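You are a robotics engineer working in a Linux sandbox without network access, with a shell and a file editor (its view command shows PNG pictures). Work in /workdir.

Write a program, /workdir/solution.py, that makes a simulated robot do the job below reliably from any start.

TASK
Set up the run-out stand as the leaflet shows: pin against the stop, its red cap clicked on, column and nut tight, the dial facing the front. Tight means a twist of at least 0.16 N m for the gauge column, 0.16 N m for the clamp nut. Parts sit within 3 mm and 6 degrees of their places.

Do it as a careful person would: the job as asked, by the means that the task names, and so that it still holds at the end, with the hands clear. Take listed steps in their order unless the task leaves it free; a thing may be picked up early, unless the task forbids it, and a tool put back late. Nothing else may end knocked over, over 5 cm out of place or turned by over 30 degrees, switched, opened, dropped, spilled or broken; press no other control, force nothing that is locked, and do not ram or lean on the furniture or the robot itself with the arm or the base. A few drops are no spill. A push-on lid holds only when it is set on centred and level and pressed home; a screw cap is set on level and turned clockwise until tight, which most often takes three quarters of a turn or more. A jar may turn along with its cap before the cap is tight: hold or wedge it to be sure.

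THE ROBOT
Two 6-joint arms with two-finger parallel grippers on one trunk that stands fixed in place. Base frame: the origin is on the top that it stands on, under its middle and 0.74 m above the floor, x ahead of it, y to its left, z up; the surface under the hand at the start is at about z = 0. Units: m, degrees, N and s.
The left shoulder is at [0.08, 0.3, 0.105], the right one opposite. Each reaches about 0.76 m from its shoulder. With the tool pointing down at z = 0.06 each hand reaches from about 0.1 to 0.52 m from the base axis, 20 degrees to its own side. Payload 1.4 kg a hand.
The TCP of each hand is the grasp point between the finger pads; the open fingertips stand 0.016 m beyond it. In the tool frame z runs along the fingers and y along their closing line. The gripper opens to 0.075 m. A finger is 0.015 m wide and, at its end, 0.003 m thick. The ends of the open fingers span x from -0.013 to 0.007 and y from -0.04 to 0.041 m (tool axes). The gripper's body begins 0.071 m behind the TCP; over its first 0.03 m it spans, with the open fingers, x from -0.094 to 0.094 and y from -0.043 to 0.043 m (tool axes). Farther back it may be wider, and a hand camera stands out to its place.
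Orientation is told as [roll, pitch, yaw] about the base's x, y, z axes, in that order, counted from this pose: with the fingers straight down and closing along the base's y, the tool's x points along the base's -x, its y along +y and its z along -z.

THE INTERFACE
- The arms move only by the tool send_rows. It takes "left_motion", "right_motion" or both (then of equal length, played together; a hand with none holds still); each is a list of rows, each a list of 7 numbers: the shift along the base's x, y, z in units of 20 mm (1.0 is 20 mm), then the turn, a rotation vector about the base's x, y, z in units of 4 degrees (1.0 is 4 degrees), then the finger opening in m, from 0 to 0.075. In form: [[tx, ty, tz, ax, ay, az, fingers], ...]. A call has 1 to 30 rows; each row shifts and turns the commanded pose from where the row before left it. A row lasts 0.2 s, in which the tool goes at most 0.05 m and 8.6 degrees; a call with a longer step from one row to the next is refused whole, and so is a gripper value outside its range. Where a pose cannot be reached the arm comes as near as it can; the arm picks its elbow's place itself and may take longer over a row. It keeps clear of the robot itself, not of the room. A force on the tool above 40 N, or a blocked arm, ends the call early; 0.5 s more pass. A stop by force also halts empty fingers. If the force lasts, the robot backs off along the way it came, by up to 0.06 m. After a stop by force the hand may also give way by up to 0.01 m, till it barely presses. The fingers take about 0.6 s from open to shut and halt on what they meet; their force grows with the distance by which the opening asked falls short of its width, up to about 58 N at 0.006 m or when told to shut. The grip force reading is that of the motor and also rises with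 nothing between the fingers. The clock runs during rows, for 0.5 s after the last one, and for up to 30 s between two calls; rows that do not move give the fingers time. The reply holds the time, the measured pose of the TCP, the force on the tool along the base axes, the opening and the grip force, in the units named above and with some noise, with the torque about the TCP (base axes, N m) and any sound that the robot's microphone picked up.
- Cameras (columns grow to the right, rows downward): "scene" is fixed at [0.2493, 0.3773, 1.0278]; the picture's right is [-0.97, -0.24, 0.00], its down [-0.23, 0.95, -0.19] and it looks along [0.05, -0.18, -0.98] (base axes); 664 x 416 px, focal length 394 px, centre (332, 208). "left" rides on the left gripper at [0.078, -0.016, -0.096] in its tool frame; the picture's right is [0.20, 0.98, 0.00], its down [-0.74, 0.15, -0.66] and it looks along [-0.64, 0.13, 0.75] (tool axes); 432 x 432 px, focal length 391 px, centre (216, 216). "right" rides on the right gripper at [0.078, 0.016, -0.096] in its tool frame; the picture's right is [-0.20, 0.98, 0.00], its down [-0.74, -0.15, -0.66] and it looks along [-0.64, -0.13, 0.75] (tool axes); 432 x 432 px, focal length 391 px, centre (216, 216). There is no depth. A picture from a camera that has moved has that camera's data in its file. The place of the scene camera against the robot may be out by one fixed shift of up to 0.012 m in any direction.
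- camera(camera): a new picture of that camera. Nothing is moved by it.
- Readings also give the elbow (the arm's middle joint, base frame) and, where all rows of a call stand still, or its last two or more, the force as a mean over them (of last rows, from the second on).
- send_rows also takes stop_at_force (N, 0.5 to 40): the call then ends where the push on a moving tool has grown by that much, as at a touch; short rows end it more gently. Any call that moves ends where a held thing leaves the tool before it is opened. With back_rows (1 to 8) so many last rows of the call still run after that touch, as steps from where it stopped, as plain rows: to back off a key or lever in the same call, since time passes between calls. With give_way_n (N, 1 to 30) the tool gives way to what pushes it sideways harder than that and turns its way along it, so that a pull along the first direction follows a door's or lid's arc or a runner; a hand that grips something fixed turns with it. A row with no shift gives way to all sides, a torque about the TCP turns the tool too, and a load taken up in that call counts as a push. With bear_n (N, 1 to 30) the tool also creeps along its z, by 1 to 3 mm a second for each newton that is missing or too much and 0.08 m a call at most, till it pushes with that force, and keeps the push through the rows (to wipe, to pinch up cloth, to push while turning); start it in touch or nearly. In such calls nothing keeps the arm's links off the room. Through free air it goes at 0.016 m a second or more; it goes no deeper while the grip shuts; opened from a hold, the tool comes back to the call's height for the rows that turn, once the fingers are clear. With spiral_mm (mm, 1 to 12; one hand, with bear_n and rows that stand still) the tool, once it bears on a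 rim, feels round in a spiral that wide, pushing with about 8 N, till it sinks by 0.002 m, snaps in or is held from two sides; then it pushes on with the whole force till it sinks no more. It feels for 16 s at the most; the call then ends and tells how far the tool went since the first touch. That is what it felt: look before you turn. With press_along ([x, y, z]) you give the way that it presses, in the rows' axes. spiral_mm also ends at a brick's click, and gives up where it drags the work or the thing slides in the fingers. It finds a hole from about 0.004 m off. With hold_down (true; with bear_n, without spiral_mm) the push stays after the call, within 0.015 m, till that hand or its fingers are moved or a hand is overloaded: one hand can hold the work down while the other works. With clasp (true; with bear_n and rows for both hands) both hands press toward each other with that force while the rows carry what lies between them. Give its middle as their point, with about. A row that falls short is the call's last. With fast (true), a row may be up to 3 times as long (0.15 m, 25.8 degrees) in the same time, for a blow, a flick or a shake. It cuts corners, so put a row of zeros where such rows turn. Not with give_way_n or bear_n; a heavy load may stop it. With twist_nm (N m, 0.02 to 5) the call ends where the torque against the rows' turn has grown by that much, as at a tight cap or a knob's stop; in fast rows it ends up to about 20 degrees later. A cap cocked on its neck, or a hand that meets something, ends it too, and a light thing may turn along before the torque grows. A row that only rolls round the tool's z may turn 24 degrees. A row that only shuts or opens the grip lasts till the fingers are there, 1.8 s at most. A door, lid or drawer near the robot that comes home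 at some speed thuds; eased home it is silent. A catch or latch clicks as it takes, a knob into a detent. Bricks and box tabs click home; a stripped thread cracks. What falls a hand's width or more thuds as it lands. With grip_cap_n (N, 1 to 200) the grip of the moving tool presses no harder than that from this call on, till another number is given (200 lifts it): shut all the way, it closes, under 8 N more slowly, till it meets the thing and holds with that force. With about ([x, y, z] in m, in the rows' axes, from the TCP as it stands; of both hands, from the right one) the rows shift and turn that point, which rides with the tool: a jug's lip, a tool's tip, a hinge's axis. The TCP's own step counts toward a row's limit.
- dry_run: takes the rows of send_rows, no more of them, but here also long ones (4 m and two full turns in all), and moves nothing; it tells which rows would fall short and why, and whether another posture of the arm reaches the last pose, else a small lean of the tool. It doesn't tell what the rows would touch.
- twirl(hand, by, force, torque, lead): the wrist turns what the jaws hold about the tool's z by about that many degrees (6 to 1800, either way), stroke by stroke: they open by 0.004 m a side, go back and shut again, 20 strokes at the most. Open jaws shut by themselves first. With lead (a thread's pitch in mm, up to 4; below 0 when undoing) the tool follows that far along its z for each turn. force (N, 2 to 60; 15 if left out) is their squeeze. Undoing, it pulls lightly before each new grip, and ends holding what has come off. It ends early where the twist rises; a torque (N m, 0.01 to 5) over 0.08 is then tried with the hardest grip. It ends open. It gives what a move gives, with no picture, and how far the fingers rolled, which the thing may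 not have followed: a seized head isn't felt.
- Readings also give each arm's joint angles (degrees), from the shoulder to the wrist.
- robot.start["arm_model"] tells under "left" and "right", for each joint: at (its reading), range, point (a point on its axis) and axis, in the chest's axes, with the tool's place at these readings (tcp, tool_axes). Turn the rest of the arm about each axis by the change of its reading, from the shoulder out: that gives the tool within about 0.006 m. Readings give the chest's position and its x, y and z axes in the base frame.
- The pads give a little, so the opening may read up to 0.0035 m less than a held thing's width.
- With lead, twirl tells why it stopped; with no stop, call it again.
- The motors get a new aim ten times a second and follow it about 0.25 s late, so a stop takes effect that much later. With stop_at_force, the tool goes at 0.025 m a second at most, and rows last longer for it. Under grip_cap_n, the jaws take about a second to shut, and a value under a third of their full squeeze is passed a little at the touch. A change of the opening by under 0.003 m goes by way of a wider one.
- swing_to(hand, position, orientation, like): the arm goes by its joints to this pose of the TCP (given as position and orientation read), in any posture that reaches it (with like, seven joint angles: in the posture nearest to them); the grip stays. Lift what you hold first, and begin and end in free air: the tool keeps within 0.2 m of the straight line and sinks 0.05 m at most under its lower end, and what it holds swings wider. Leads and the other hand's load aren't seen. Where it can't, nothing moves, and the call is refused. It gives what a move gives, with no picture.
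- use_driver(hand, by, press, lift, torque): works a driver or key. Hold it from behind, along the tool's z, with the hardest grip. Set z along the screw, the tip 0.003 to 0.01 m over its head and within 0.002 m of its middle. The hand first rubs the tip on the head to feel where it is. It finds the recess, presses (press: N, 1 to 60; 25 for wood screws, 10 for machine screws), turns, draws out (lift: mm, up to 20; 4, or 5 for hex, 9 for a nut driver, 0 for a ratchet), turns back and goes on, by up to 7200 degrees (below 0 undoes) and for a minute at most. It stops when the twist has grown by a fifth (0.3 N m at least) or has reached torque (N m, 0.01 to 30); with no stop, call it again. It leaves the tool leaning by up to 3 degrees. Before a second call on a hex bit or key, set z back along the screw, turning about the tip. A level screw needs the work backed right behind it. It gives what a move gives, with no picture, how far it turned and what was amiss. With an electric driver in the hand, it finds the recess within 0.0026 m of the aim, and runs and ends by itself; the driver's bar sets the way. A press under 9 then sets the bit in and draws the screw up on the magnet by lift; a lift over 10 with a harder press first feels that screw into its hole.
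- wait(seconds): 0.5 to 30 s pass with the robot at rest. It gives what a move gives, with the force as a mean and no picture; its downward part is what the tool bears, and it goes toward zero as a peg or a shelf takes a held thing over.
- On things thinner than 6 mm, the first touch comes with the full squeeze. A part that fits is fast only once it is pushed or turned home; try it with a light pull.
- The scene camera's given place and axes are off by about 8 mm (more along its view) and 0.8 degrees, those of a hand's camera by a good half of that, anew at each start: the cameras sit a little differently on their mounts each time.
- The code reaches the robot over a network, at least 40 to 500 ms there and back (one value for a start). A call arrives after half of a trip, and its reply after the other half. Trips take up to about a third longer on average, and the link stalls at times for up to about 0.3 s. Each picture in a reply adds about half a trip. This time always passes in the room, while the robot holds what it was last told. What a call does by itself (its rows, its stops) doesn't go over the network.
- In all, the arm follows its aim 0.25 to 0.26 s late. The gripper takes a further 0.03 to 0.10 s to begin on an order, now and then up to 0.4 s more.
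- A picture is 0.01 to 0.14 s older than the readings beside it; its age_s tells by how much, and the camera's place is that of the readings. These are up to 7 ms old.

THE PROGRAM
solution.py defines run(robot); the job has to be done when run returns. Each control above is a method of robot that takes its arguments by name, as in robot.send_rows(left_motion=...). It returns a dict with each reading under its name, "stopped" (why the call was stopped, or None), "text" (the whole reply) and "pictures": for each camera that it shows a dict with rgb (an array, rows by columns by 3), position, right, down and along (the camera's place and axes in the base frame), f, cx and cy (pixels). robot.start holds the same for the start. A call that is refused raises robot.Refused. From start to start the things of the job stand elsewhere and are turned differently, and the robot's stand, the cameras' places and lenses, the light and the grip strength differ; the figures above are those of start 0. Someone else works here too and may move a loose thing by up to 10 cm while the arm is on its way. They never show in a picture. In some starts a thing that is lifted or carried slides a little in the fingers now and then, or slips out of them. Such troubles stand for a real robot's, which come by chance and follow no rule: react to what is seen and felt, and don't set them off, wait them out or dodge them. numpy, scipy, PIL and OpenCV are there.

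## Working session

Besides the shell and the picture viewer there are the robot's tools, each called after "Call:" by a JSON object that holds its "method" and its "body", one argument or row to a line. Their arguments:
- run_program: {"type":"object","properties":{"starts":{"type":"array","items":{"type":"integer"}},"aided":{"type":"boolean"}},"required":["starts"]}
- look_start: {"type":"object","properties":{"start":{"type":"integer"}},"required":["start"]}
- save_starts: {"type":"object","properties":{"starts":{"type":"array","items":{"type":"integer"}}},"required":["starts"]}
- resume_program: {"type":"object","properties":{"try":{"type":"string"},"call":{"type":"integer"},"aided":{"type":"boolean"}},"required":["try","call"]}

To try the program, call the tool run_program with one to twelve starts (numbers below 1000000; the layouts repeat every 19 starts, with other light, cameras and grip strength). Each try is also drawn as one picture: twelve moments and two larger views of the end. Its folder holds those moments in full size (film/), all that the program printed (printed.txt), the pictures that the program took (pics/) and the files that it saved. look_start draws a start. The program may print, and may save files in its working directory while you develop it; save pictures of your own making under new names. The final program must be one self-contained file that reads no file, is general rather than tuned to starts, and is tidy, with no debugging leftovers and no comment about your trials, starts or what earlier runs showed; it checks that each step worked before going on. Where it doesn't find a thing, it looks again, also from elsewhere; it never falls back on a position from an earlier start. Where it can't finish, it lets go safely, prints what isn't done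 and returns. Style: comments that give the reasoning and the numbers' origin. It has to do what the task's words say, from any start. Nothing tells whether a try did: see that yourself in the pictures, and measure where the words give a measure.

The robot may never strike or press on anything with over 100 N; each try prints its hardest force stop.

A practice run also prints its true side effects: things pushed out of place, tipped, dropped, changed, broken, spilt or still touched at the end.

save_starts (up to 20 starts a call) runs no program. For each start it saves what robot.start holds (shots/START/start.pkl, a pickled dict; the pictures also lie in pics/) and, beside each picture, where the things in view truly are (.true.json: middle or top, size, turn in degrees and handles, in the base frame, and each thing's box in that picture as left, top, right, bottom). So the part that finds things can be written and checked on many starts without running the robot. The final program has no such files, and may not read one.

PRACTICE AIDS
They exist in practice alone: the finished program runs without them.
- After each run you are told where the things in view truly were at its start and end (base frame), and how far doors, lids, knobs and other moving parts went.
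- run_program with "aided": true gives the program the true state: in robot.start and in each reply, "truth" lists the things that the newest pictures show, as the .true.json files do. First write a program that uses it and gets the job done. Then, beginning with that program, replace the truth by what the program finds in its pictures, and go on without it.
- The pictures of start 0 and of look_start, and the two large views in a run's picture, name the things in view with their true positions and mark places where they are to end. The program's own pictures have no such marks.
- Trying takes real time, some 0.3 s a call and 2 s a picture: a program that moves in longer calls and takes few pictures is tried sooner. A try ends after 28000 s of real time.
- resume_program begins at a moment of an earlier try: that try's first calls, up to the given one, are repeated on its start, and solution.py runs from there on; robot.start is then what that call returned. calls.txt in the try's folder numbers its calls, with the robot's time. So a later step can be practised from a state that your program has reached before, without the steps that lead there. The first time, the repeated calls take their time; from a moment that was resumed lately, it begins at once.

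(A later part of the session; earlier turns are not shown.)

```bash
cd /workdir && cat src/c_arm.py src/d_view.py
```

```text
# ---------------------------------------------------------------- the arm and its errors

def read_pose(reply, side):
    R = Rotation.from_euler('xyz', reply[side + '_orientation'], degrees=True).as_matrix()
    return frame(R @ DOWN, reply[side + '_position'])


def camera_pose(picture):
    axes = np.array([picture['right'], picture['down'], picture['along']]).T
    return frame(Rotation.from_matrix(axes).as_matrix(), picture['position'])


class Arm:
    """A turn about z, three hinges about y, then x and z through the wrist point.

    Lengths and limits come from arm_model. Angles count from the arm standing straight up.
    """

    def __init__(self, start, side):
        model, real = start['arm_model'][side], [0, 1, 3, 4, 5, 6]     # the third joint is a blank
        chest = np.array(start['chest position'])
        point, axis = np.array(model['point'])[real] + chest, unit(np.array(model['axis'])[real])
        tool = frame(Rotation.from_matrix(np.array(model['tool_axes']).T).as_matrix(), model['tcp'] + chest)
        wrist = point[5] + axis[5] * (axis[5] @ (point[4] - point[5]))
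        self.foot = np.r_[point[0, :2], 0.0]
        self.shoulder = np.array([np.linalg.norm((point[1] - self.foot)[:2]), point[1, 2]])
        self.links = np.linalg.norm(np.diff(np.r_[point[1:4], [wrist]], axis=0), axis=1)
        self.wrist = apply(inv(tool), wrist)
        q = self.solve(tool)
        sign = np.sign((self.chain(q)[1] * axis).sum(1))
        travel = DEG * (np.array(model['range'])[real] - np.array(model['at'])[real, None])
        self.limits = np.sort(q[:, None] + sign[:, None] * travel, axis=1)

    def chain(self, q):
        """The tool's pose, the joints' axes and a point on each, for one posture or a stack."""
        c, s = np.cos(q)[..., None], np.sin(q)[..., None]
        ahead = c[..., 0, :] * X + s[..., 0, :] * Y
        left = np.cross(Z, ahead)
        points = [self.foot + 0 * ahead, self.foot + self.shoulder[0] * ahead + self.shoulder[1] * Z]
        for i, length in enumerate(self.links):
            pitch = q[..., 1:i + 2].sum(-1)[..., None]
            along = np.sin(pitch) * ahead + np.cos(pitch) * Z
            points.append(points[-1] + length * along)
        x = np.cross(left, along)
        y, z = c[..., 4, :] * left + s[..., 4, :] * along, c[..., 4, :] * along - s[..., 4, :] * left
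        T = np.zeros(q.shape[:-1] + (4, 4)) + np.eye(4)
        T[..., :3, :3] = np.stack([c[..., 5, :] * x + s[..., 5, :] * y, c[..., 5, :] * y - s[..., 5, :] * x, z], -1)
        T[..., :3, 3] = points[-1] - T[..., :3, :3] @ self.wrist
        return T, np.stack([Z + 0 * z, left, left, left, x, z], -2), np.stack(points + points[-1:], -2)

    def solve(self, T):
        """The joint angles for one pose or a stack; NaN beyond the arm's length."""
        R = T[..., :3, :3]
        w = T[..., :3, 3] + R @ self.wrist - self.foot
        heading = np.arctan2(w[..., 1], w[..., 0])
        c, s = np.cos(heading)[..., None], np.sin(heading)[..., None]
        ahead, left = c * R[..., 0, :] + s * R[..., 1, :], c * R[..., 1, :] - s * R[..., 0, :]
        pitch = np.arctan2(ahead[..., 2], R[..., 2, 2]) % (2 * np.pi)
        a, b, drop = self.links
        r = np.hypot(w[..., 0], w[..., 1]) - self.shoulder[0] - drop * np.sin(pitch)
        z = w[..., 2] - self.shoulder[1] - drop * np.cos(pitch)
        with np.errstate(invalid='ignore'):
            elbow = np.arccos((r * r + z * z - a * a - b * b) / (2 * a * b))
        lift = np.arctan2(r, z) - np.arctan2(b * np.sin(elbow), a + b * np.cos(elbow))
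        side, roll = -np.arcsin(np.clip(left[..., 2], -1, 1)), np.arctan2(left[..., 0], left[..., 1])
        return np.stack([heading, lift, elbow, pitch - lift - elbow, side, roll], -1)

    def margin(self, q):
        """Degrees to the nearest joint limit; an elbow within 10 degrees of straight counts as one."""
        room = np.minimum(q - self.limits[:, 0], self.limits[:, 1] - q).min(-1)
        return np.nan_to_num(np.minimum(room, q[..., 2] - 10 * DEG) / DEG, nan=-99)


class Survey:
    """Least squares over all sightings, for the arm's errors and the things' places together.

    The errors are an offset of each joint, a sag of the three hinges that grows with the
    lever of what hangs on them, and the camera's seat on the hand.
    """
    PLAY = 0.12 * DEG       # what stays unexplained in each joint from one posture to the next
    USUAL = DEG * np.array([0, 0, 0, 0, 0, 0, 0.45, 1.5, 1.5])
    # An offset of the first joint would only turn the whole map, so it is held at zero.
    SPREAD = DEG * np.array([0.01, 0.7, 0.7, 3, 3, 3, 0.5, 0.7, 0.7])

    def __init__(self, arm, mount):
        self.arm, self.mount = arm, mount
        self.errors = self.USUAL.copy()
        self.mount_prior = (mount, doubt(4, 0.4))
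        self.poses, self.priors, self.sightings = {}, {}, []
        self.adjust(1)

    @staticmethod
    def effect(q):
        """How the nine error terms enter the six joints."""
        reach = np.sin(np.cumsum(q[..., 1:4], -1)) * [1.0, 0.63, 0.3]      # each link's share of the load
        lever = np.cumsum(reach[..., ::-1], -1)[..., ::-1] - [1.0, 0.6, 0]   # counted from mid-table
        E = np.zeros(q.shape + (9,))
        E[..., range(6), range(6)] = 1
        E[..., [1, 2, 3], [6, 7, 8]] = lever
        return E

    def true_joints(self, q):
        return q + self.effect(q) @ self.errors

    def motor_joints(self, T):
        """The readings at which the tool truly is at T."""
        true = q = self.arm.solve(T)
        for _ in range(2):
            q = true - self.effect(q) @ self.errors
        return q

    def tool(self, q):
        return self.arm.chain(self.true_joints(q))[0]

    def camera(self, q):
        return self.tool(q) @ self.mount

    def _linearise(self, q, pose):
        """The pose in the camera's frame, and how it changes with the errors and with play."""
        tool, axes, points = self.arm.chain(self.true_joints(q))
        R, seen = pose[:3, :3], inv(tool @ self.mount) @ pose
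        joints = -np.c_[np.cross(axes, pose[:3, 3] - points) @ R, axes @ R].T
        play = joints @ joints.T * self.PLAY ** 2 + doubt(0.2, 0.15)
        return seen, np.c_[joints @ self.effect(q), -carried(seen)], play

    def _columns(self, key):
        return np.r_[:15, 15 + 6 * list(self.poses).index(key) + np.arange(6)]

    def expect(self, q, key):
        """Where the camera should see a thing, with the covariance of that."""
        seen, J, play = self._linearise(q, self.poses[key])
        J, columns = np.c_[J, np.eye(6)], self._columns(key)
        return seen, J @ self.covariance[np.ix_(columns, columns)] @ J.T + play

    def view_doubt(self, q, pose):
        """The covariance that the arm's errors alone give to the sight of a pose."""
        _, J, play = self._linearise(q, pose)
        return J @ self.covariance[:15, :15] @ J.T + play

    def place(self, key, pose, covariance):
        self.poses[key], self.priors[key] = pose, (pose, covariance)
        self.adjust(1)

    def add(self, key, q, match):
        soften = np.linalg.inv(np.eye(6) + match.H @ self._linearise(q, self.poses[key])[2])
        self.sightings.append((key, q, match.pose, soften @ match.H, soften @ match.b))
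        self.adjust(2)

    def adjust(self, rounds):
        size = 15 + 6 * len(self.poses)
        for _ in range(rounds):
            A, g = np.zeros((size, size)), np.zeros(size)
            A[:9, :9], g[:9] = np.diag(self.SPREAD ** -2), (self.USUAL - self.errors) / self.SPREAD ** 2
            bodies = [(self.mount, self.mount_prior)] + [(self.poses[k], self.priors[k]) for k in self.poses]
            for i, (now, (mean, covariance)) in enumerate(bodies):
                block = slice(9 + 6 * i, 15 + 6 * i)
                A[block, block] = np.linalg.inv(covariance)
                g[block] = A[block, block] @ offset(now, mean)
            for key, q, seen, H, b in self.sightings:
                expected, J, _ = self._linearise(q, self.poses[key])
                J, columns, miss = np.c_[J, np.eye(6)], self._columns(key), offset(expected, seen)
                trust = 1 / np.sqrt(1 + miss @ H @ miss / 12)       # a wrong match must not drag the rest along
                A[np.ix_(columns, columns)] += trust * J.T @ H @ J
                g[columns] += trust * J.T @ (b + H @ miss)
            self.covariance = np.linalg.inv(A)
            step = self.covariance @ g
            self.errors = self.errors + step[:9]
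            self.mount = nudge(self.mount, step[9:15])
            for key in self.poses:
                self.poses[key] = nudge(self.poses[key], step[self._columns(key)[15:]])


# ---------------------------------------------------------------- pictures

# pose: in the camera's frame; score: the share of the visible edge that was found;
# length: the weight of that visible edge; H, b: the normal equations of a further nudge.
Match = namedtuple('Match', 'pose score length H b')


def sample(image, pixels):
    return cv2.remap(image, pixels.astype(np.float32), None, cv2.INTER_LINEAR)


def agreement(field, pixels, normals, weights):
    """How well a field of edge directions fits an outline, for each row of places of its points."""
    doubled = np.c_[normals[:, 0] ** 2 - normals[:, 1] ** 2, 2 * normals[:, 0] * normals[:, 1]]
    return sample(field, pixels).reshape(len(pixels), -1) @ (doubled * weights[:, None]).ravel() / weights.sum()


class View:
    """One picture; that of a hand camera comes with the joint readings and the opening."""
    RAIL_ROW = 380      # below this row the gripper's own rail fills a hand camera's picture
    FAINT = 0.04        # an edge of this contrast per pixel counts half

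    def __init__(self, picture, q=None, gap=None):
        self.picture, self.q, self.gap, self.rgb = picture, q, gap, picture['rgb']
        self.f, self.centre = float(picture['f']), np.array([picture['cx'], picture['cy']], np.float32) - 0.5
        self.size = np.array([self.rgb.shape[1], self.rgb.shape[0] if q is None else self.RAIL_ROW])
        self.tone = cv2.GaussianBlur(self.rgb.astype(np.float32), (0, 0), 0.7)
        self.hand, self.blind = Shape(), np.zeros(self.rgb.shape[:2], np.uint8)
        # Edge directions as doubled angles, so that light-to-dark and dark-to-light agree.
        gx, gy = (self._contrast(cv2.Sobel(self.tone, -1, *d) / 8) for d in ((1, 0), (0, 1)))
        xx, yy, xy = (gx * gx).sum(2), (gy * gy).sum(2), (gx * gy).sum(2)
        faint = (self.FAINT * (self.tone.mean(2) + 25)) ** 2
        self.field = (np.dstack([xx - yy, 2 * xy]) / (xx + yy + faint)[..., None]).astype(np.float32)
        self.field[self.size[1]:], self.blind[self.size[1]:] = 0, 1

    @staticmethod
    def _contrast(change):
        """Brightness and colour changes side by side; colour counts double, as shadows have none."""
        grey = change.mean(-1, keepdims=True)
        return np.concatenate([grey, (change - grey) * (2 / 3 ** 0.5)], -1)

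    def pixels(self, points):
        return self.f * points[..., :2] / points[..., 2:] + self.centre

    def shows(self, point, radius=0.0):
        """Whether any of a ball lies within the picture's frame."""
        return point[2] > 0.02 and (abs(self.pixels(point) - self.size / 2) < self.size / 2 + self.f * radius / point[2]).all()

    def rays(self, pixels):
        return np.concatenate([(pixels - self.centre) / self.f, np.ones(pixels.shape[:-1] + (1,))], -1)

    def cover(self, shape, pose):
        """A mask of the pixels that a shape's solids fill."""
        mask = np.zeros(self.rgb.shape[:2], np.uint8)
        for corners in shape.corners:
            points = apply(pose, corners)
            near, far = points[points[:, 2] < 0.02], points[points[:, 2] >= 0.02]
            if len(far):        # what reaches behind the camera is cut off just before it
                share = (0.02 - near[:, None, 2:]) / (far[:, 2:] - near[:, None, 2:])
                points = np.r_[far, (near[:, None] + share * (far - near[:, None])).reshape(-1, 3)]
                cv2.fillConvexPoly(mask, cv2.convexHull(self.pixels(points).round().astype(np.int32)), 1)
        return mask

    def set_hand(self, mount):
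        """From now on the fingers hide things, and their own outline is no evidence."""
        self.hand = Shape().join(fingers(self.gap), inv(mount))
        mask = self.cover(self.hand, np.eye(4))
        self.field[cv2.morphologyEx(mask, cv2.MORPH_GRADIENT, np.ones((7, 7))) > 0] = 0
        self.blind |= mask

    def colours(self):
        """Each pixel's colour, by ratios that hold in any light; the 8 keeps the grain of dark pixels out."""
        r, g, b = self.tone.transpose(2, 0, 1) + 8
        return np.select([r > 1.7 * g, (b > 1.25 * g) & (b > 1.6 * r), (np.minimum(r, g) > 1.5 * b) & (r > 0.85 * g),
                          g - np.maximum(r, (r + b) / 2) > 0.04 * (r + g + b)], [RED, BLUE, BRASS, MAT], GREY)

    @staticmethod
    def silhouette(shape, pose):
        """The edges of a shape that face the camera: points on them, their normals in the picture, their weights."""
        points, tangents, weights = shape.outline(inv(pose)[:3, 3])
        seen, along = apply(pose, points), tangents @ pose[:3, :3].T
        along = along[:, :2] - seen[:, :2] / seen[:, 2:] * along[:, 2:]
        length = np.linalg.norm(along, axis=1)
        ok = (seen[:, 2] > 0.02) & (length > 0.2)
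        return points[ok], along[ok, ::-1] * [1, -1] / length[ok, None], weights[ok] * np.minimum(1, length[ok])

    def trace(self, shape, pose, others=None):
        """The part of a silhouette that is in the picture and not hidden."""
        whole = self.silhouette(shape, pose)
        seen = apply(pose, whole[0])
        uv = self.pixels(seen)
        ok = (uv > 3).all(1) & (uv < self.size - 4).all(1)
        for screen, margin in (self.hand, 1.2 * MM), (others, 0.3 * MM):
            if screen is not None and len(screen.solids):
                ok[ok] = ~screen.hides(seen[ok], np.zeros(3), margin)
        return tuple(a[ok] for a in whole)

    def _motion(self, pose, points):
        """The pixels of a shape's points, and how they move with a nudge (n x 2 x 6)."""
        seen = apply(pose, points)
        g = np.concatenate([np.tile(np.eye(2), (len(seen), 1, 1)), -seen[:, :2, None] / seen[:, 2:, None]], 2)
        g = g * (self.f / seen[:, 2:, None]) @ pose[:3, :3]
        return self.pixels(seen), np.concatenate([g, np.cross(points[:, None], g)], 2)

    def _edges_near(self, uv, normals, reach):
        """The three strongest edges across each point: their offsets in pixels and their strength."""
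        steps = np.arange(-reach - 1, reach + 1.1, 0.5)
        tone = 0
        for aside in (-1.5, 0, 1.5):
            where = (uv + aside * normals[:, ::-1] * [1, -1])[:, None] + steps[:, None] * normals[:, None]
            tone = tone + cv2.remap(self.tone, where.astype(np.float32), None, cv2.INTER_LINEAR,
                                    borderMode=cv2.BORDER_REPLICATE) / 3
        slope = np.linalg.norm(self._contrast(tone[:, 2:] - tone[:, :-2]), axis=2)
        a, b, c = slope[:, :-2], slope[:, 1:-1], slope[:, 2:]
        peak = np.where((b >= a) & (b > c), b / (tone[:, 2:-2].mean(2) + 25), 0)
        where = steps[2:-2] + 0.25 * (a - c) / np.minimum(a - 2 * b + c, -1e-6)
        best = np.argsort(-peak, 1)[:, :3]
        peak, where = np.take_along_axis(peak, best, 1), np.take_along_axis(where, best, 1)
        return np.where(peak > 0, where, 99.0), peak ** 2 / (peak ** 2 + self.FAINT ** 2)

    def pull(self, pose, trace, reach):
        """How the edges within reach (pixels) pull on a traced shape."""
        points, normals, weights = trace
        uv, motion = self._motion(pose, points)
        where, strength = self._edges_near(uv, normals, np.ceil(reach))
        like = strength * np.exp(-0.5 * (where / (0.45 * reach)) ** 2)
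        share = like / (like.sum(1, keepdims=True) + 0.1)       # the 0.1 stands for "none of these"
        J = np.einsum('ni,nij->nj', normals, motion)
        found = (strength * np.exp(-0.5 * (where / 1.2) ** 2)).max(1)
        return Match(pose, found @ weights / weights.sum(), weights.sum(),
                     (J.T * (share.sum(1) * weights)) @ J, J.T @ ((share * where).sum(1) * weights))

    def _starts(self, pose, trace, covariance, count):
        """The best places for a trace on a grid over the three widest directions of doubt."""
        points, normals, weights = (a[::1 + len(a) // 200] for a in trace)
        uv, motion = self._motion(pose, points)
        root = np.linalg.cholesky(covariance)
        across = np.einsum('ni,nij->nj', normals, motion) @ root
        power, directions = np.linalg.eigh(across.T @ across / len(uv))
        sigmas = np.sqrt(np.maximum(power[-3:], 1e-9))      # pixels that one standard deviation moves the edge
        halves = np.minimum((2.7 * sigmas / 1.2).round(), [6, 15, 22]).astype(int)
        grid = np.stack(np.meshgrid(*(np.arange(-n, n + 1) * 2.7 / max(n, 1) for n in halves)), -1).reshape(-1, 3)
        grid = grid[(grid ** 2).sum(1) < 3 ** 2]
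        steps = grid @ (root @ directions[:, -3:]).T
        field = cv2.GaussianBlur(self.field, (0, 0), max(1.0, 1.5 * sigmas[2] / 22))
        scores = agreement(field, uv + np.tensordot(steps, motion, (1, 2)), normals, weights) - 0.004 * (grid ** 2).sum(1)
        starts = []
        while len(starts) < count and scores.max() > -1:
            best = scores.argmax()
            starts.append(nudge(pose, steps[best]))
            scores[np.linalg.norm((grid - grid[best]) * sigmas, axis=1) < 3] = -2
        return starts

    def match(self, shape, expected, covariance, others=None, tries=3):
        """Fit a shape that is expected at a pose; None if too little of it is in view."""
        trace = self.trace(shape, expected, others)
        if len(trace[0]) < 12:
            return None
        weight, best, best_value = np.linalg.inv(covariance), None, -np.inf
        for pose in self._starts(expected, trace, covariance, tries):
            for reaches in ((5, 4, 3), (3, 2, 2, 2)):
                trace = self.trace(shape, pose, others)
                if len(trace[0]) < 12:
                    break
                for reach in reaches:
                    fit = self.pull(pose, trace, reach)
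                    pose = nudge(pose, np.linalg.solve(fit.H + weight, fit.b + weight @ offset(pose, expected)))
            else:
                fit, away = self.pull(pose, trace, 2), offset(expected, pose)
                value = fit.score - 0.003 * away @ weight @ away
                if value > best_value:
                    best, best_value = fit, value
        return best
```

```bash
cd /workdir && cat src/e_hand.py src/f_bench.py
```

```text
# ---------------------------------------------------------------- moving one hand

class Hand:
    """Takes true poses and postures, and turns them into rows for the motors."""
    STICK = DEG * np.array([0.05, 0.12, 0.2, 0.5, 0.5, 0.45])      # by how much friction makes each joint trail
    MOST_SAG = DEG * np.array([0.5, 0.8, 1, 1, 0.7, 0.7])          # a greater miss is not weight but an obstacle

    def __init__(self, robot, side):
        self.robot, self.side, self.arm = robot, side, Arm(robot.start, side)
        self.note(robot.start)
        self.aim, self.opening = self.read, OPEN        # the commanded pose is followed in the readings' terms
        self.sure = True                                # whether aim is exact; a stop leaves it a few mm off
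        self.sense, self.sag = np.zeros(6), np.zeros(6)     # the command leads by sense * STICK + sag
        self.width, self.clicked = None, False          # of what it holds; whether a click was heard
        self.nominal = inv(self.read) @ camera_pose(robot.start['pictures'][side])
        self.survey = Survey(self.arm, self.nominal)

    def note(self, reply):
        self.reply, self.read = reply, read_pose(reply, self.side)
        self.q, self.gap = self.arm.solve(self.read), reply[self.side + '_finger_gap']
        self.force, self.moment = (np.array(reply[self.side + name]) for name in ('_contact_force', '_moment'))

    @property
    def tool(self):
        return self.survey.tool(self.q)

    def _row(self, step):
        return [*(step[:3] / 0.02).tolist(), *(step[3:] / (4 * DEG)).tolist(), self.opening]

    def send(self, aims, **options):
        """Rows through the commanded poses; gives the reason if they did not all run."""
        rows = []
        for step in map(difference, [self.aim, *aims], aims):
            count = int(max(np.linalg.norm(step[:3]) / 0.048, np.linalg.norm(step[3:]) / (8.4 * DEG))) + 1
            rows += count * [self._row(step / count)]
        self.aim = aims[-1]
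        for first in range(0, len(rows), 30):
            self.note(self.robot.send_rows(**{self.side + '_motion': rows[first:first + 30]}, **options))
            tap(self, aims[-1], len(rows), options)  #dbg
            self.clicked |= 'click' in self.reply['text']
            short = [key for key in self.reply if key.startswith(self.side + ' hand')]
            stopped = self.reply['stopped'] or ''.join(short)
            if stopped or 'bear_n' in options:      # the robot has dropped the other rows, or gone its own way
                self.aim, self.sure, self.sense = self.read, False, np.zeros(6)
                log('   STOP', stopped, self.force, self.gap)  #dbg
            if self.width and self.gap < self.width - 0.006:
                raise Dropped('the part has slipped out of the fingers')
            if stopped:
                return stopped

    def follow(self, postures, **options):
        """Go through the given readings, each joint's command ahead of it by its friction."""
        commands = []
        for before, q in zip([self.q, *postures], postures):
            self.sense = np.clip(self.sense + (q - before) / (0.2 * DEG), -1, 1)
            commands.append(q + self.sense * self.STICK + self.sag)
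        return self.send(self.arm.chain(np.array(commands))[0], **options)

    def must(self, postures, **options):
        stopped = self.follow(postures, **options)
        if stopped:
            raise Setback('the arm did not get through: ' + stopped)

    def grip(self, opening, **options):
        self.opening = float(np.clip(opening, 0, OPEN))
        self.send([self.aim] * 2, **options)

    def resume(self):
        """In free air, make the commanded pose a known one again; rows only tell steps from it."""
        if not self.sure:
            try:
                self.note(self.robot.swing_to(hand=self.side, position=self.reply[self.side + '_position'],
                                              orientation=self.reply[self.side + '_orientation'],
                                              like=self.reply[self.side + '_joint angles']))
            except self.robot.Refused:
                return
            self.sure = True

    def paced(self, postures, speed):
        """Postures along straight lines in joint space that ease in and out; speed is in metres a row."""
        fine = np.concatenate([np.linspace(a, b, 40) for a, b in zip(postures, postures[1:])])
        poses = self.arm.chain(fine)[0]
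        swing = np.linalg.norm(np.diff(poses[:, :3, :3], axis=0), axis=(1, 2)) / 2 ** 0.5
        way = np.r_[0, np.cumsum(np.maximum(np.linalg.norm(np.diff(poses[:, :3, 3], axis=0), axis=1), 0.27 * swing))]
        marks = [0.0]
        while marks[-1] < way[-1]:
            marks.append(marks[-1] + min(speed, 0.004 + 0.45 * min(1.6 * marks[-1], way[-1] - marks[-1])))
        return np.stack([np.interp(marks[1:] or marks, way, joint) for joint in fine.T], 1)

    def allowed(self, postures):
        """Whether the robot, which keeps clear of itself, would go all this way."""
        aims = self.arm.chain(np.array(postures))[0]
        rows = [self._row(step) for step in map(difference, [self.aim, *aims], aims)]
        try:
            return 'short' not in self.robot.dry_run(**{self.side + '_motion': rows})['text']
        except self.robot.Refused:
            return False

    def line(self, T, step=0.008, start=None, **options):
        """Straight to a true pose, in rows of that length at the most."""
        start = self.tool if start is None else start
        way = difference(start, T)
        count = int(max(np.linalg.norm(way[:3]), 0.2 * np.linalg.norm(way[3:])) / step) + 1
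        postures = self.survey.motor_joints(np.array([moved(start, way * (i + 1) / count) for i in range(count)]))
        if np.isnan(postures).any():
            raise Setback('the way leads out of reach')
        self.must(postures, **options)

    def settle(self, T, point=(0, 0, 0), within=0.0007, tries=4):
        """Come to rest with a point of the tool as near as may be to where it is at T."""
        self.line(T)
        want, goal = self.survey.motor_joints(T), apply(T, point)
        for _ in range(tries):
            tool, axes, joints = self.arm.chain(self.survey.true_joints(self.q))
            miss, level = goal - apply(tool, point), np.linalg.norm(difference(tool, T)[3:]) < 0.5 * DEG
            if level and np.linalg.norm(miss) < within:
                break
            behind = want - self.q
            self.sag = np.clip(self.sag + 0.6 * behind * (self.sense * np.sign(behind) > 0.99), -self.MOST_SAG, self.MOST_SAG)
            if level:       # the wrist sticks most, so the three big joints make up the rest
                want = self.q + np.r_[np.linalg.solve(np.cross(axes[:3], goal - joints[:3]).T, miss), 0, 0, 0]
                self.sense[3:] *= 0.5
            else:
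                want = self.survey.motor_joints(T)
            self.must([want])

    def look(self):
        picture = self.robot.camera(camera=self.side)['pictures'][self.side]
        self.read = camera_pose(picture) @ inv(self.nominal)
        self.q = self.arm.solve(self.read)
        view = View(picture, self.q, self.gap)
        view.set_hand(self.survey.mount)
        return view

    def seat_camera(self, view):
        """Fit the fingers in a picture: that tells where the camera sits on the hand."""
        mount, covariance = self.survey.mount_prior
        to_tool = carried(inv(mount))
        covariance = to_tool @ covariance @ to_tool.T
        match = View(view.picture, view.q, view.gap).match(fingers(view.gap), inv(mount), covariance)
        if match and match.score > 0.45:
            to_camera = carried(inv(match.pose))
            covariance = np.linalg.inv(np.linalg.inv(covariance) + 0.1 * match.H)   # neighbouring points err alike
            self.survey.mount_prior = (inv(match.pose), to_camera @ covariance @ to_camera.T)
            self.survey.adjust(2)
            return True
        return False


# ---------------------------------------------------------------- keeping clear

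def robot_body(hands, resting):
    """The camera mast at the origin, the feet of both arms, and the arms that do not move."""
    body = Shape().lathe([(55, 0, 0), (55, 60, 0), (25, 120, 0), (25, 900, 0)])
    for hand in hands:
        body.fill(Shape().block((-38, -101, 0), (38, 101, 22)).lathe([(45, 0, 0), (45, 140, 0)]), frame(p=hand.arm.foot))
    for hand in resting:
        tool, _, joints = hand.arm.chain(hand.q)
        for a, b in zip(joints[1:4] / MM, joints[2:5] / MM):
            body.lathe([(50, -45, 0), (50, np.linalg.norm(b - a) + 45, 0)], a, unit(b - a))
        body.fill(Shape().block((-100, -65, -170), (100, 65, -50)).block((-65, -60, -50), (10, 60, 16)), tool)
    return body


def hand_balls(gap, mount):
    """Balls (centre, radius) in tool axes that fill the fingers, the gripper's body and the camera."""
    balls, half = [], gap / 2 / MM
    for z in (13, 7, 0, -8, -17, -27, -39, -52):
        back, front, inner, outer = (np.interp(-z, -FINGER[:, 0], column) for column in FINGER.T[1:])
        r = (outer - inner) / 2
        for x in np.linspace(back + r, front - r, 2 + int((front - back) / 25)):
            balls += [(x, side * (half + inner + r), z, r) for side in (-1, 1)]
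    roots = [(-84, 24, -62, 12), (-78, 14, -66, 14), (-54, 17, -66, 15), (-28, 17, -66, 15), (-4, 18, -66, 14)]
    balls += [(x, side * (half + y), z, r) for x, y, z, r in roots for side in (-1, 1)]
    balls += [(x, y, -80, 15) for x in (-81, -44, -7) for y in (-29, 0, 29)]        # the fingers' rails
    balls += [(-44, 0, -108, 36), (-44, 0, -150, 36), (-82, 0, -102, 18)]           # the motors
    camera = apply(mount, [0, 0, -0.013]) / MM                                      # a 26 mm cube on a stalk
    balls += [(*camera, 21)] + [(*(camera + s * ([-15, 0, -110] - camera)), 10) for s in (0.3, 0.55, 0.8)]
    return np.array(balls) * MM


def link_balls(axes, joints):
    """Centres and radii of balls along the forearm and round the wrist's motors, for a stack of postures."""
    centres = [(1 - s) * joints[:, 2] + s * joints[:, 3] for s in (0.3, 0.5, 0.75, 1)]
    return np.stack(centres + [joints[:, 4], joints[:, 4] - 0.062 * axes[:, 4]], 1), np.array([0.045] * 4 + [0.04, 0.044])


def shape_balls(shape, pose):
    """Points all over a shape's solids, as balls of no size."""
    points = []
    for corners in shape.corners:
        corners = corners[::1 + len(corners) // 13]
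        for a, b in itertools.combinations(corners, 2):
            points += list(np.linspace(a, b, 2 + int(np.linalg.norm(b - a) / 0.012)))
    points, kept = np.array(points), []
    far = np.linalg.norm(points - points.mean(0), axis=1)
    while len(kept) < 60 and far.max() > 0.004:
        kept.append(points[far.argmax()])
        far = np.minimum(far if len(kept) > 1 else np.inf, np.linalg.norm(points - kept[-1], axis=1))
    return np.c_[apply(pose, kept), np.zeros(len(kept))]


class Space:
    """How much room the arm has among given obstacles, and ways that keep it."""
    FAR = 0.04                                  # more room than this is of no interest
    TRAVEL = [0.4, 0.4, 0.3, 0.2, 0.2, 0.1]     # how far each joint moves the hand, in metres a radian

    def __init__(self, hand, obstacles, gap, load=None):
        self.hand, self.survey, self.obstacles = hand, hand.survey, obstacles
        self.balls = np.r_[hand_balls(gap, self.survey.mount), np.zeros((0, 4)) if load is None else load]

    def room(self, q):
        """For each posture, the least distance to an obstacle or the table."""
        tool, axes, joints = self.hand.arm.chain(self.survey.true_joints(q))
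        links, thickness = link_balls(axes, joints)
        centres = np.concatenate([self.balls[:, :3] @ tool[:, :3, :3].transpose(0, 2, 1) + tool[:, None, :3, 3], links], 1)
        radii = np.broadcast_to(np.r_[self.balls[:, 3], thickness], centres.shape[:2])
        room = np.minimum(centres[..., 2] - radii, self.FAR)
        low, high = centres.min(1) - 0.045 - self.FAR, centres.max(1) + 0.045 + self.FAR
        for corners, planes in zip(self.obstacles.corners, self.obstacles.solids):
            near = (low < corners.max(0)).all(1) & (high > corners.min(0)).all(1)
            if near.any():
                outside = np.maximum(corners.min(0) - centres[near], centres[near] - corners.max(0)).max(2)
                close = outside - radii[near] < self.FAR
                outside[close] = np.maximum(outside[close], (centres[near][close] @ planes[:, :3].T + planes[:, 3]).max(1))
                room[near] = np.minimum(room[near], outside - radii[near])
        # The camera on its stalk can also meet the upper arm.
        upper, eye = unit(joints[:, 2] - joints[:, 1]), tool[:, :3, 3] + tool[:, :3, :3] @ self.survey.mount[:3, 3] - joints[:, 1]
        along = np.clip((eye * upper).sum(1, keepdims=True), 0, self.hand.arm.links[0])
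        return np.minimum(room.min(1), np.linalg.norm(eye - along * upper, axis=1) - 0.065)

    def cost(self, poses, spare=0.008):
        """For each row of poses that the tool is to pass: 0 if easy, more if tight, inf if not possible."""
        q = self.survey.motor_joints(poses)
        margin = self.hand.arm.margin(q).min(1)
        cost, ok = np.full(len(q), np.inf), margin > 2
        if ok.any():
            room = self.room(q[ok].reshape(-1, 6)).reshape(-1, q.shape[1]).min(1)
            cost[ok] = np.where(room > 0.1 * spare, 6 * np.maximum(0, 1 - room / spare) ** 2, np.inf)
            cost[ok] += 2 * np.maximum(0, 1 - margin[ok] / 10) ** 2
        return cost

    def _raised(self, q, up, inward):
        """A posture higher up and nearer to the arm's foot; the tool tilts where the wrist runs out."""
        arm = self.hand.arm
        T = shifted(arm.chain(q)[0], up * Z - inward * about(Z, q[0] / DEG)[:, 0])
        return np.clip(arm.solve(T), arm.limits[:, 0] + 3 * DEG, arm.limits[:, 1] - 3 * DEG)

    def _price(self, route, least):
        dense = np.concatenate([np.linspace(a, b, 2 + int(abs(b - a).max() / (2.5 * DEG))) for a, b in zip(route, route[1:])])
        steps = np.linalg.norm(np.diff(dense, axis=0) * self.TRAVEL, axis=1)
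        way, room = np.r_[0, np.cumsum(steps)], self.room(dense)
        # The tool strays by up to a centimetre when it moves fast, less where it eases in and out.
        need = np.minimum(0.02, np.minimum(room[0] + 0.3 * way, room[-1] + 0.3 * (way[-1] - way)))
        return np.inf if room.min() < least else way[-1] + 3 * np.maximum(0, need - room).max() / 0.02

    def routes(self, goal):
        """Lists of postures from where the arm is to the goal, the easy ones first."""
        start = self.hand.q
        least = min(0.008, *self.room(np.array([start, goal]))) - 0.002
        fine = 0.25 + np.linalg.norm((goal - start) * self.TRAVEL)
        heights = [self.hand.arm.chain(q)[0][2, 3] for q in (start, goal)]
        options, poor = [[start, goal]], []
        for inward, up in itertools.product((0, 0.06, 0.14), (0.02, 0.05, 0.09, 0.14, 0.2)):
            a, b = (self._raised(q, max(heights) + up - z, inward) for q, z in zip((start, goal), heights))
            first, last = (self._raised(q, min(up, 0.05), 0) for q in (start, goal))
            options += [start, a, goal], [start, b, goal], [start, a, b, goal], [start, first, a, b, last, goal]
        for route in options:
            if not np.isnan(route).any():
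                price = self._price(route, least)
                if price < fine:
                    yield route
                elif price < np.inf:
                    poor.append((price, route))
        for _, route in sorted(poor, key=lambda entry: entry[0]):
            yield route

    def reach(self, goal, speed=0.035, then=()):
        """Go to a posture by a free way, if the robot would also go on from there to further poses."""
        if self.hand.arm.margin(goal) > 1 and self.room(goal[None])[0] > 0:
            for route in itertools.islice(self.routes(goal), 5):
                postures = self.hand.paced(route, speed)
                if self.hand.allowed([*postures[::-1 - len(postures) // 24][::-1], *map(self.survey.motor_joints, then)]):
                    self.hand.sag *= 0.5        # it differs with the posture
                    self.hand.must(postures)
                    self.hand.resume()
                    return True
                log('   route refused')  #dbg
        log('   no route', (goal / DEG).round())  #dbg
        return False

    def go(self, T, speed=0.035, then=()):
        return self.reach(self.survey.motor_joints(T), speed, then)

    def viewpoints(self, target, toward, distance, below=0.2):
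        """Tool poses, best first, from which the camera looks at a point from a given direction.

        below sets the point that far (as a slope) from the picture's middle, away from the fingers.
        """
        heading = bearing(target - self.hand.arm.foot)
        grid = np.array(list(itertools.product(range(-105, 106, 15), range(-50, 41, 10), (-25, 0, 25))))
        R = about(Z, heading) @ Rotation.from_euler('ZYX', grid, degrees=True).as_matrix() @ DOWN
        mount = self.survey.mount
        sight = R @ mount[:3, :3] @ unit([0, -below, 1])
        poses = np.tile(np.eye(4), (len(R), 1, 1))
        poses[:, :3, :3], poses[:, :3, 3] = R, target - distance * sight - R @ mount[:3, 3]
        q = self.survey.motor_joints(poses)
        cost = np.arccos(np.clip(-sight @ toward, -1, 1)) / (10 * DEG) + 0.3 * abs(q - self.hand.q).sum(1)
        cost[~(self.hand.arm.margin(q) > 4)] = np.inf
        order = np.argsort(cost)[:min(60, np.isfinite(cost).sum())]
        cost = cost[order] + self.cost(poses[order, None], 0.03) * 2
        return [poses[order[i]] for i in np.argsort(cost) if cost[i] < np.inf]


# ---------------------------------------------------------------- what is known to be where

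# A place for a part: its pose, the direction from which it is entered, and how far the part slides in.
Place = namedtuple('Place', 'pose way depth')


class Thing:
    """Loose, it has a key in the survey; fitted, a seat on the plate."""

    def __init__(self, kind):
        self.kind, self.key, self.seat = kind, None, None


class Bench:
    """The map of the table, as one hand sees it."""
    # Shares of a thing's edge: 0.65 to 0.9 are found where it is, up to 0.5 where it is half a width off.
    FAINT, GOOD, SURE = 0.3, 0.45, 0.56

    def __init__(self, hand, body):
        self.hand, self.survey, self.body = hand, hand.survey, body
        self.things, self.plate = [], Thing(PLATE)
        self.held, self.hold = None, None       # the thing in the hand, and its pose in the tool's frame
        self.unsure = Shape()                   # where things may stand that are not on the map
        self.spots = []                         # on the table, where no stranger lies
        self.scene_eye = None
        self.keys = itertools.count()

    def pose(self, thing):
        if thing is self.held:
            return self.hand.tool @ self.hold
        return self.survey.poses[thing.key] if thing.seat is None else self.pose(self.plate) @ thing.seat

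    def loose(self, kind):
        return [thing for thing in self.things if thing.kind is kind and thing.seat is None]

    def poses(self, kind):
        return [self.pose(thing) for thing in self.loose(kind)]

    def fitted(self):
        return [thing for thing in self.things if thing.seat is not None]

    def enter(self, thing, pose, covariance):
        """Put a thing on the map, or anew after it may have moved."""
        thing.key, thing.seat = next(self.keys), None
        self.survey.place(thing.key, pose, covariance)
        if thing not in self.things:
            self.things.append(thing)

    def stand(self, but=None):
        """The plate and all that sits on it, as one shape."""
        shape = Shape().join(PLATE.shape, np.eye(4))
        for thing in self.fitted():
            if thing is not but:
                shape.join(thing.kind.shape, thing.seat)
        return shape

    def solids(self, but=(), seen_from=np.eye(4)):
        shape = Shape()
        for thing in self.things:
            if thing not in but:
                shape.fill(thing.kind.shape, inv(seen_from) @ self.pose(thing))
        return shape

    def screens(self, view, but):
        """All that may hide something in a picture, in the camera's frame."""
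        shape = self.solids([*but, self.held], self.survey.camera(view.q))
        if self.held and self.held not in but:
            shape.fill(self.held.kind.shape, inv(self.survey.mount) @ self.hold)
        return shape

    def obstacles(self, but=()):
        shape = self.solids([*but, self.held]).fill(self.body, np.eye(4))
        for pose in self.poses(LEAFLET):
            shape.fill(WALL, pose)
        return shape

    def space(self, gap=None, loaded=True, but=()):
        load = shape_balls(self.held.kind.shape, self.hold) if self.held and loaded else None
        gap = max(self.hand.gap, self.hand.opening) if gap is None else gap
        return Space(self.hand, self.obstacles(but).fill(self.unsure, np.eye(4)), gap, load)

    def sunk(self, thing):
        """How far a thing must rise to be out of the holder."""
        foot = self.pose(thing)[:3, 3]
        inside = any(HOLDER.shape.distance(apply(inv(holder), foot)) < -0.006 for holder in self.poses(HOLDER))
        return HOLDER_TOP * MM - foot[2] if inside else 0.0

    def rests(self, thing):
        """Places where a part can lie while the hand takes a new grip."""
        kind, obstacles = thing.kind, self.obstacles([thing])
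        spots, foot = [], self.hand.arm.foot

        def worth(spot):        # room round it for a leaning hand, and a distance at which the arm is nimble
            return min(obstacles.distance(spot + 0.01 * Z), 0.1) - 0.5 * abs(np.linalg.norm(spot - foot) - 0.29)

        for spot in sorted(self.spots, key=worth, reverse=True):
            if len(spots) < 3 and all(np.linalg.norm(spot - other) > 0.1 for other in spots):
                spots.append(spot)
        if kind.radius < 0.035:     # from a higher place the hand can take a low part from the side
            spots += [apply(holder, MM * np.array([x, 0, HOLDER_TOP])) for holder in self.poses(HOLDER) for x in (-62, -27, 35, 62)]
            spots += [apply(self.pose(self.plate), MM * np.array([x, 35, SEAT])) for x in (-72, 72)]
        places = []
        for stance, period in kind.stances[kind in HOLES:]:     # those from the holder cannot stand by themselves
            for spot, heading in itertools.product(spots, np.arange(0, period, 30)):
                pose = frame(about(Z, heading), spot) @ stance
                points = apply(pose, np.concatenate(kind.shape.corners))
                points[:, 2] = np.maximum(points[:, 2], spot[2] + 0.009)
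                if obstacles.distance(points).min() > 0.007:
                    places.append(Place(pose, Z, 0))
        return places

    def sight(self, view, thing, least=GOOD):
        """Look for a loose thing, or the whole stand, where the map has it; a good match refines the map."""
        whole = thing is self.plate
        shape = self.stand() if whole else thing.kind.shape
        expected, covariance = self.survey.expect(view.q, thing.key)
        match = view.match(shape, expected, covariance, self.screens(view, [thing] + (self.fitted() if whole else [])))
        if match: log('  sight', thing.kind.name, 'score %.2f len %d' % (match.score, match.length), six(offset(expected, match.pose)), snap(thing.kind.name, view, [(shape, match.pose)]))  #dbg
        if match and match.score > least:
            self.survey.add(thing.key, view.q, match)
            return match

    def inspect(self, target, heading, slant, distance):
        """A picture of a point, from a heading (0 is the arm's side) and a slant from the vertical."""
        toward = about(Z, bearing(self.hand.arm.foot - target) + heading) @ about(Y, slant) @ Z
        space = self.space()
        if any(space.go(T) for T in space.viewpoints(target, toward, distance)[:3]):
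            return self.hand.look()

    def scene(self):
        return View(self.hand.robot.camera(camera='scene')['pictures']['scene'])

    def watch(self, view=None):
        """Raise Missing if a picture shows bare mat where the map has a thing: it may now stand in the way."""
        eye = self.survey.camera(view.q) if view else self.scene_eye
        if eye is None:
            return
        view = view or self.scene()
        for thing in self.things:
            kind, seen = thing.kind, inv(eye) @ self.pose(thing)
            # A pin or a rod mirrors the mat too well for this test.
            if thing.seat is None and thing is not self.held and kind not in (PIN, ROD, LEAFLET):
                if view.shows(apply(seen, kind.middle), -kind.radius):
                    mask = view.cover(kind.shape, seen)
                    share = (view.colours[cv2.dilate(mask, np.ones((7, 7))) > 0] != MAT).sum() / mask.sum()
                    if share < 0.3: log('   watch', kind.name, 'scene' if view.q is None else 'hand', '%.2f' % share)  #dbg
                    if share < (0.5 if kind in (PLATE, HOLDER) else 0.03):
                        raise Missing(thing)
```

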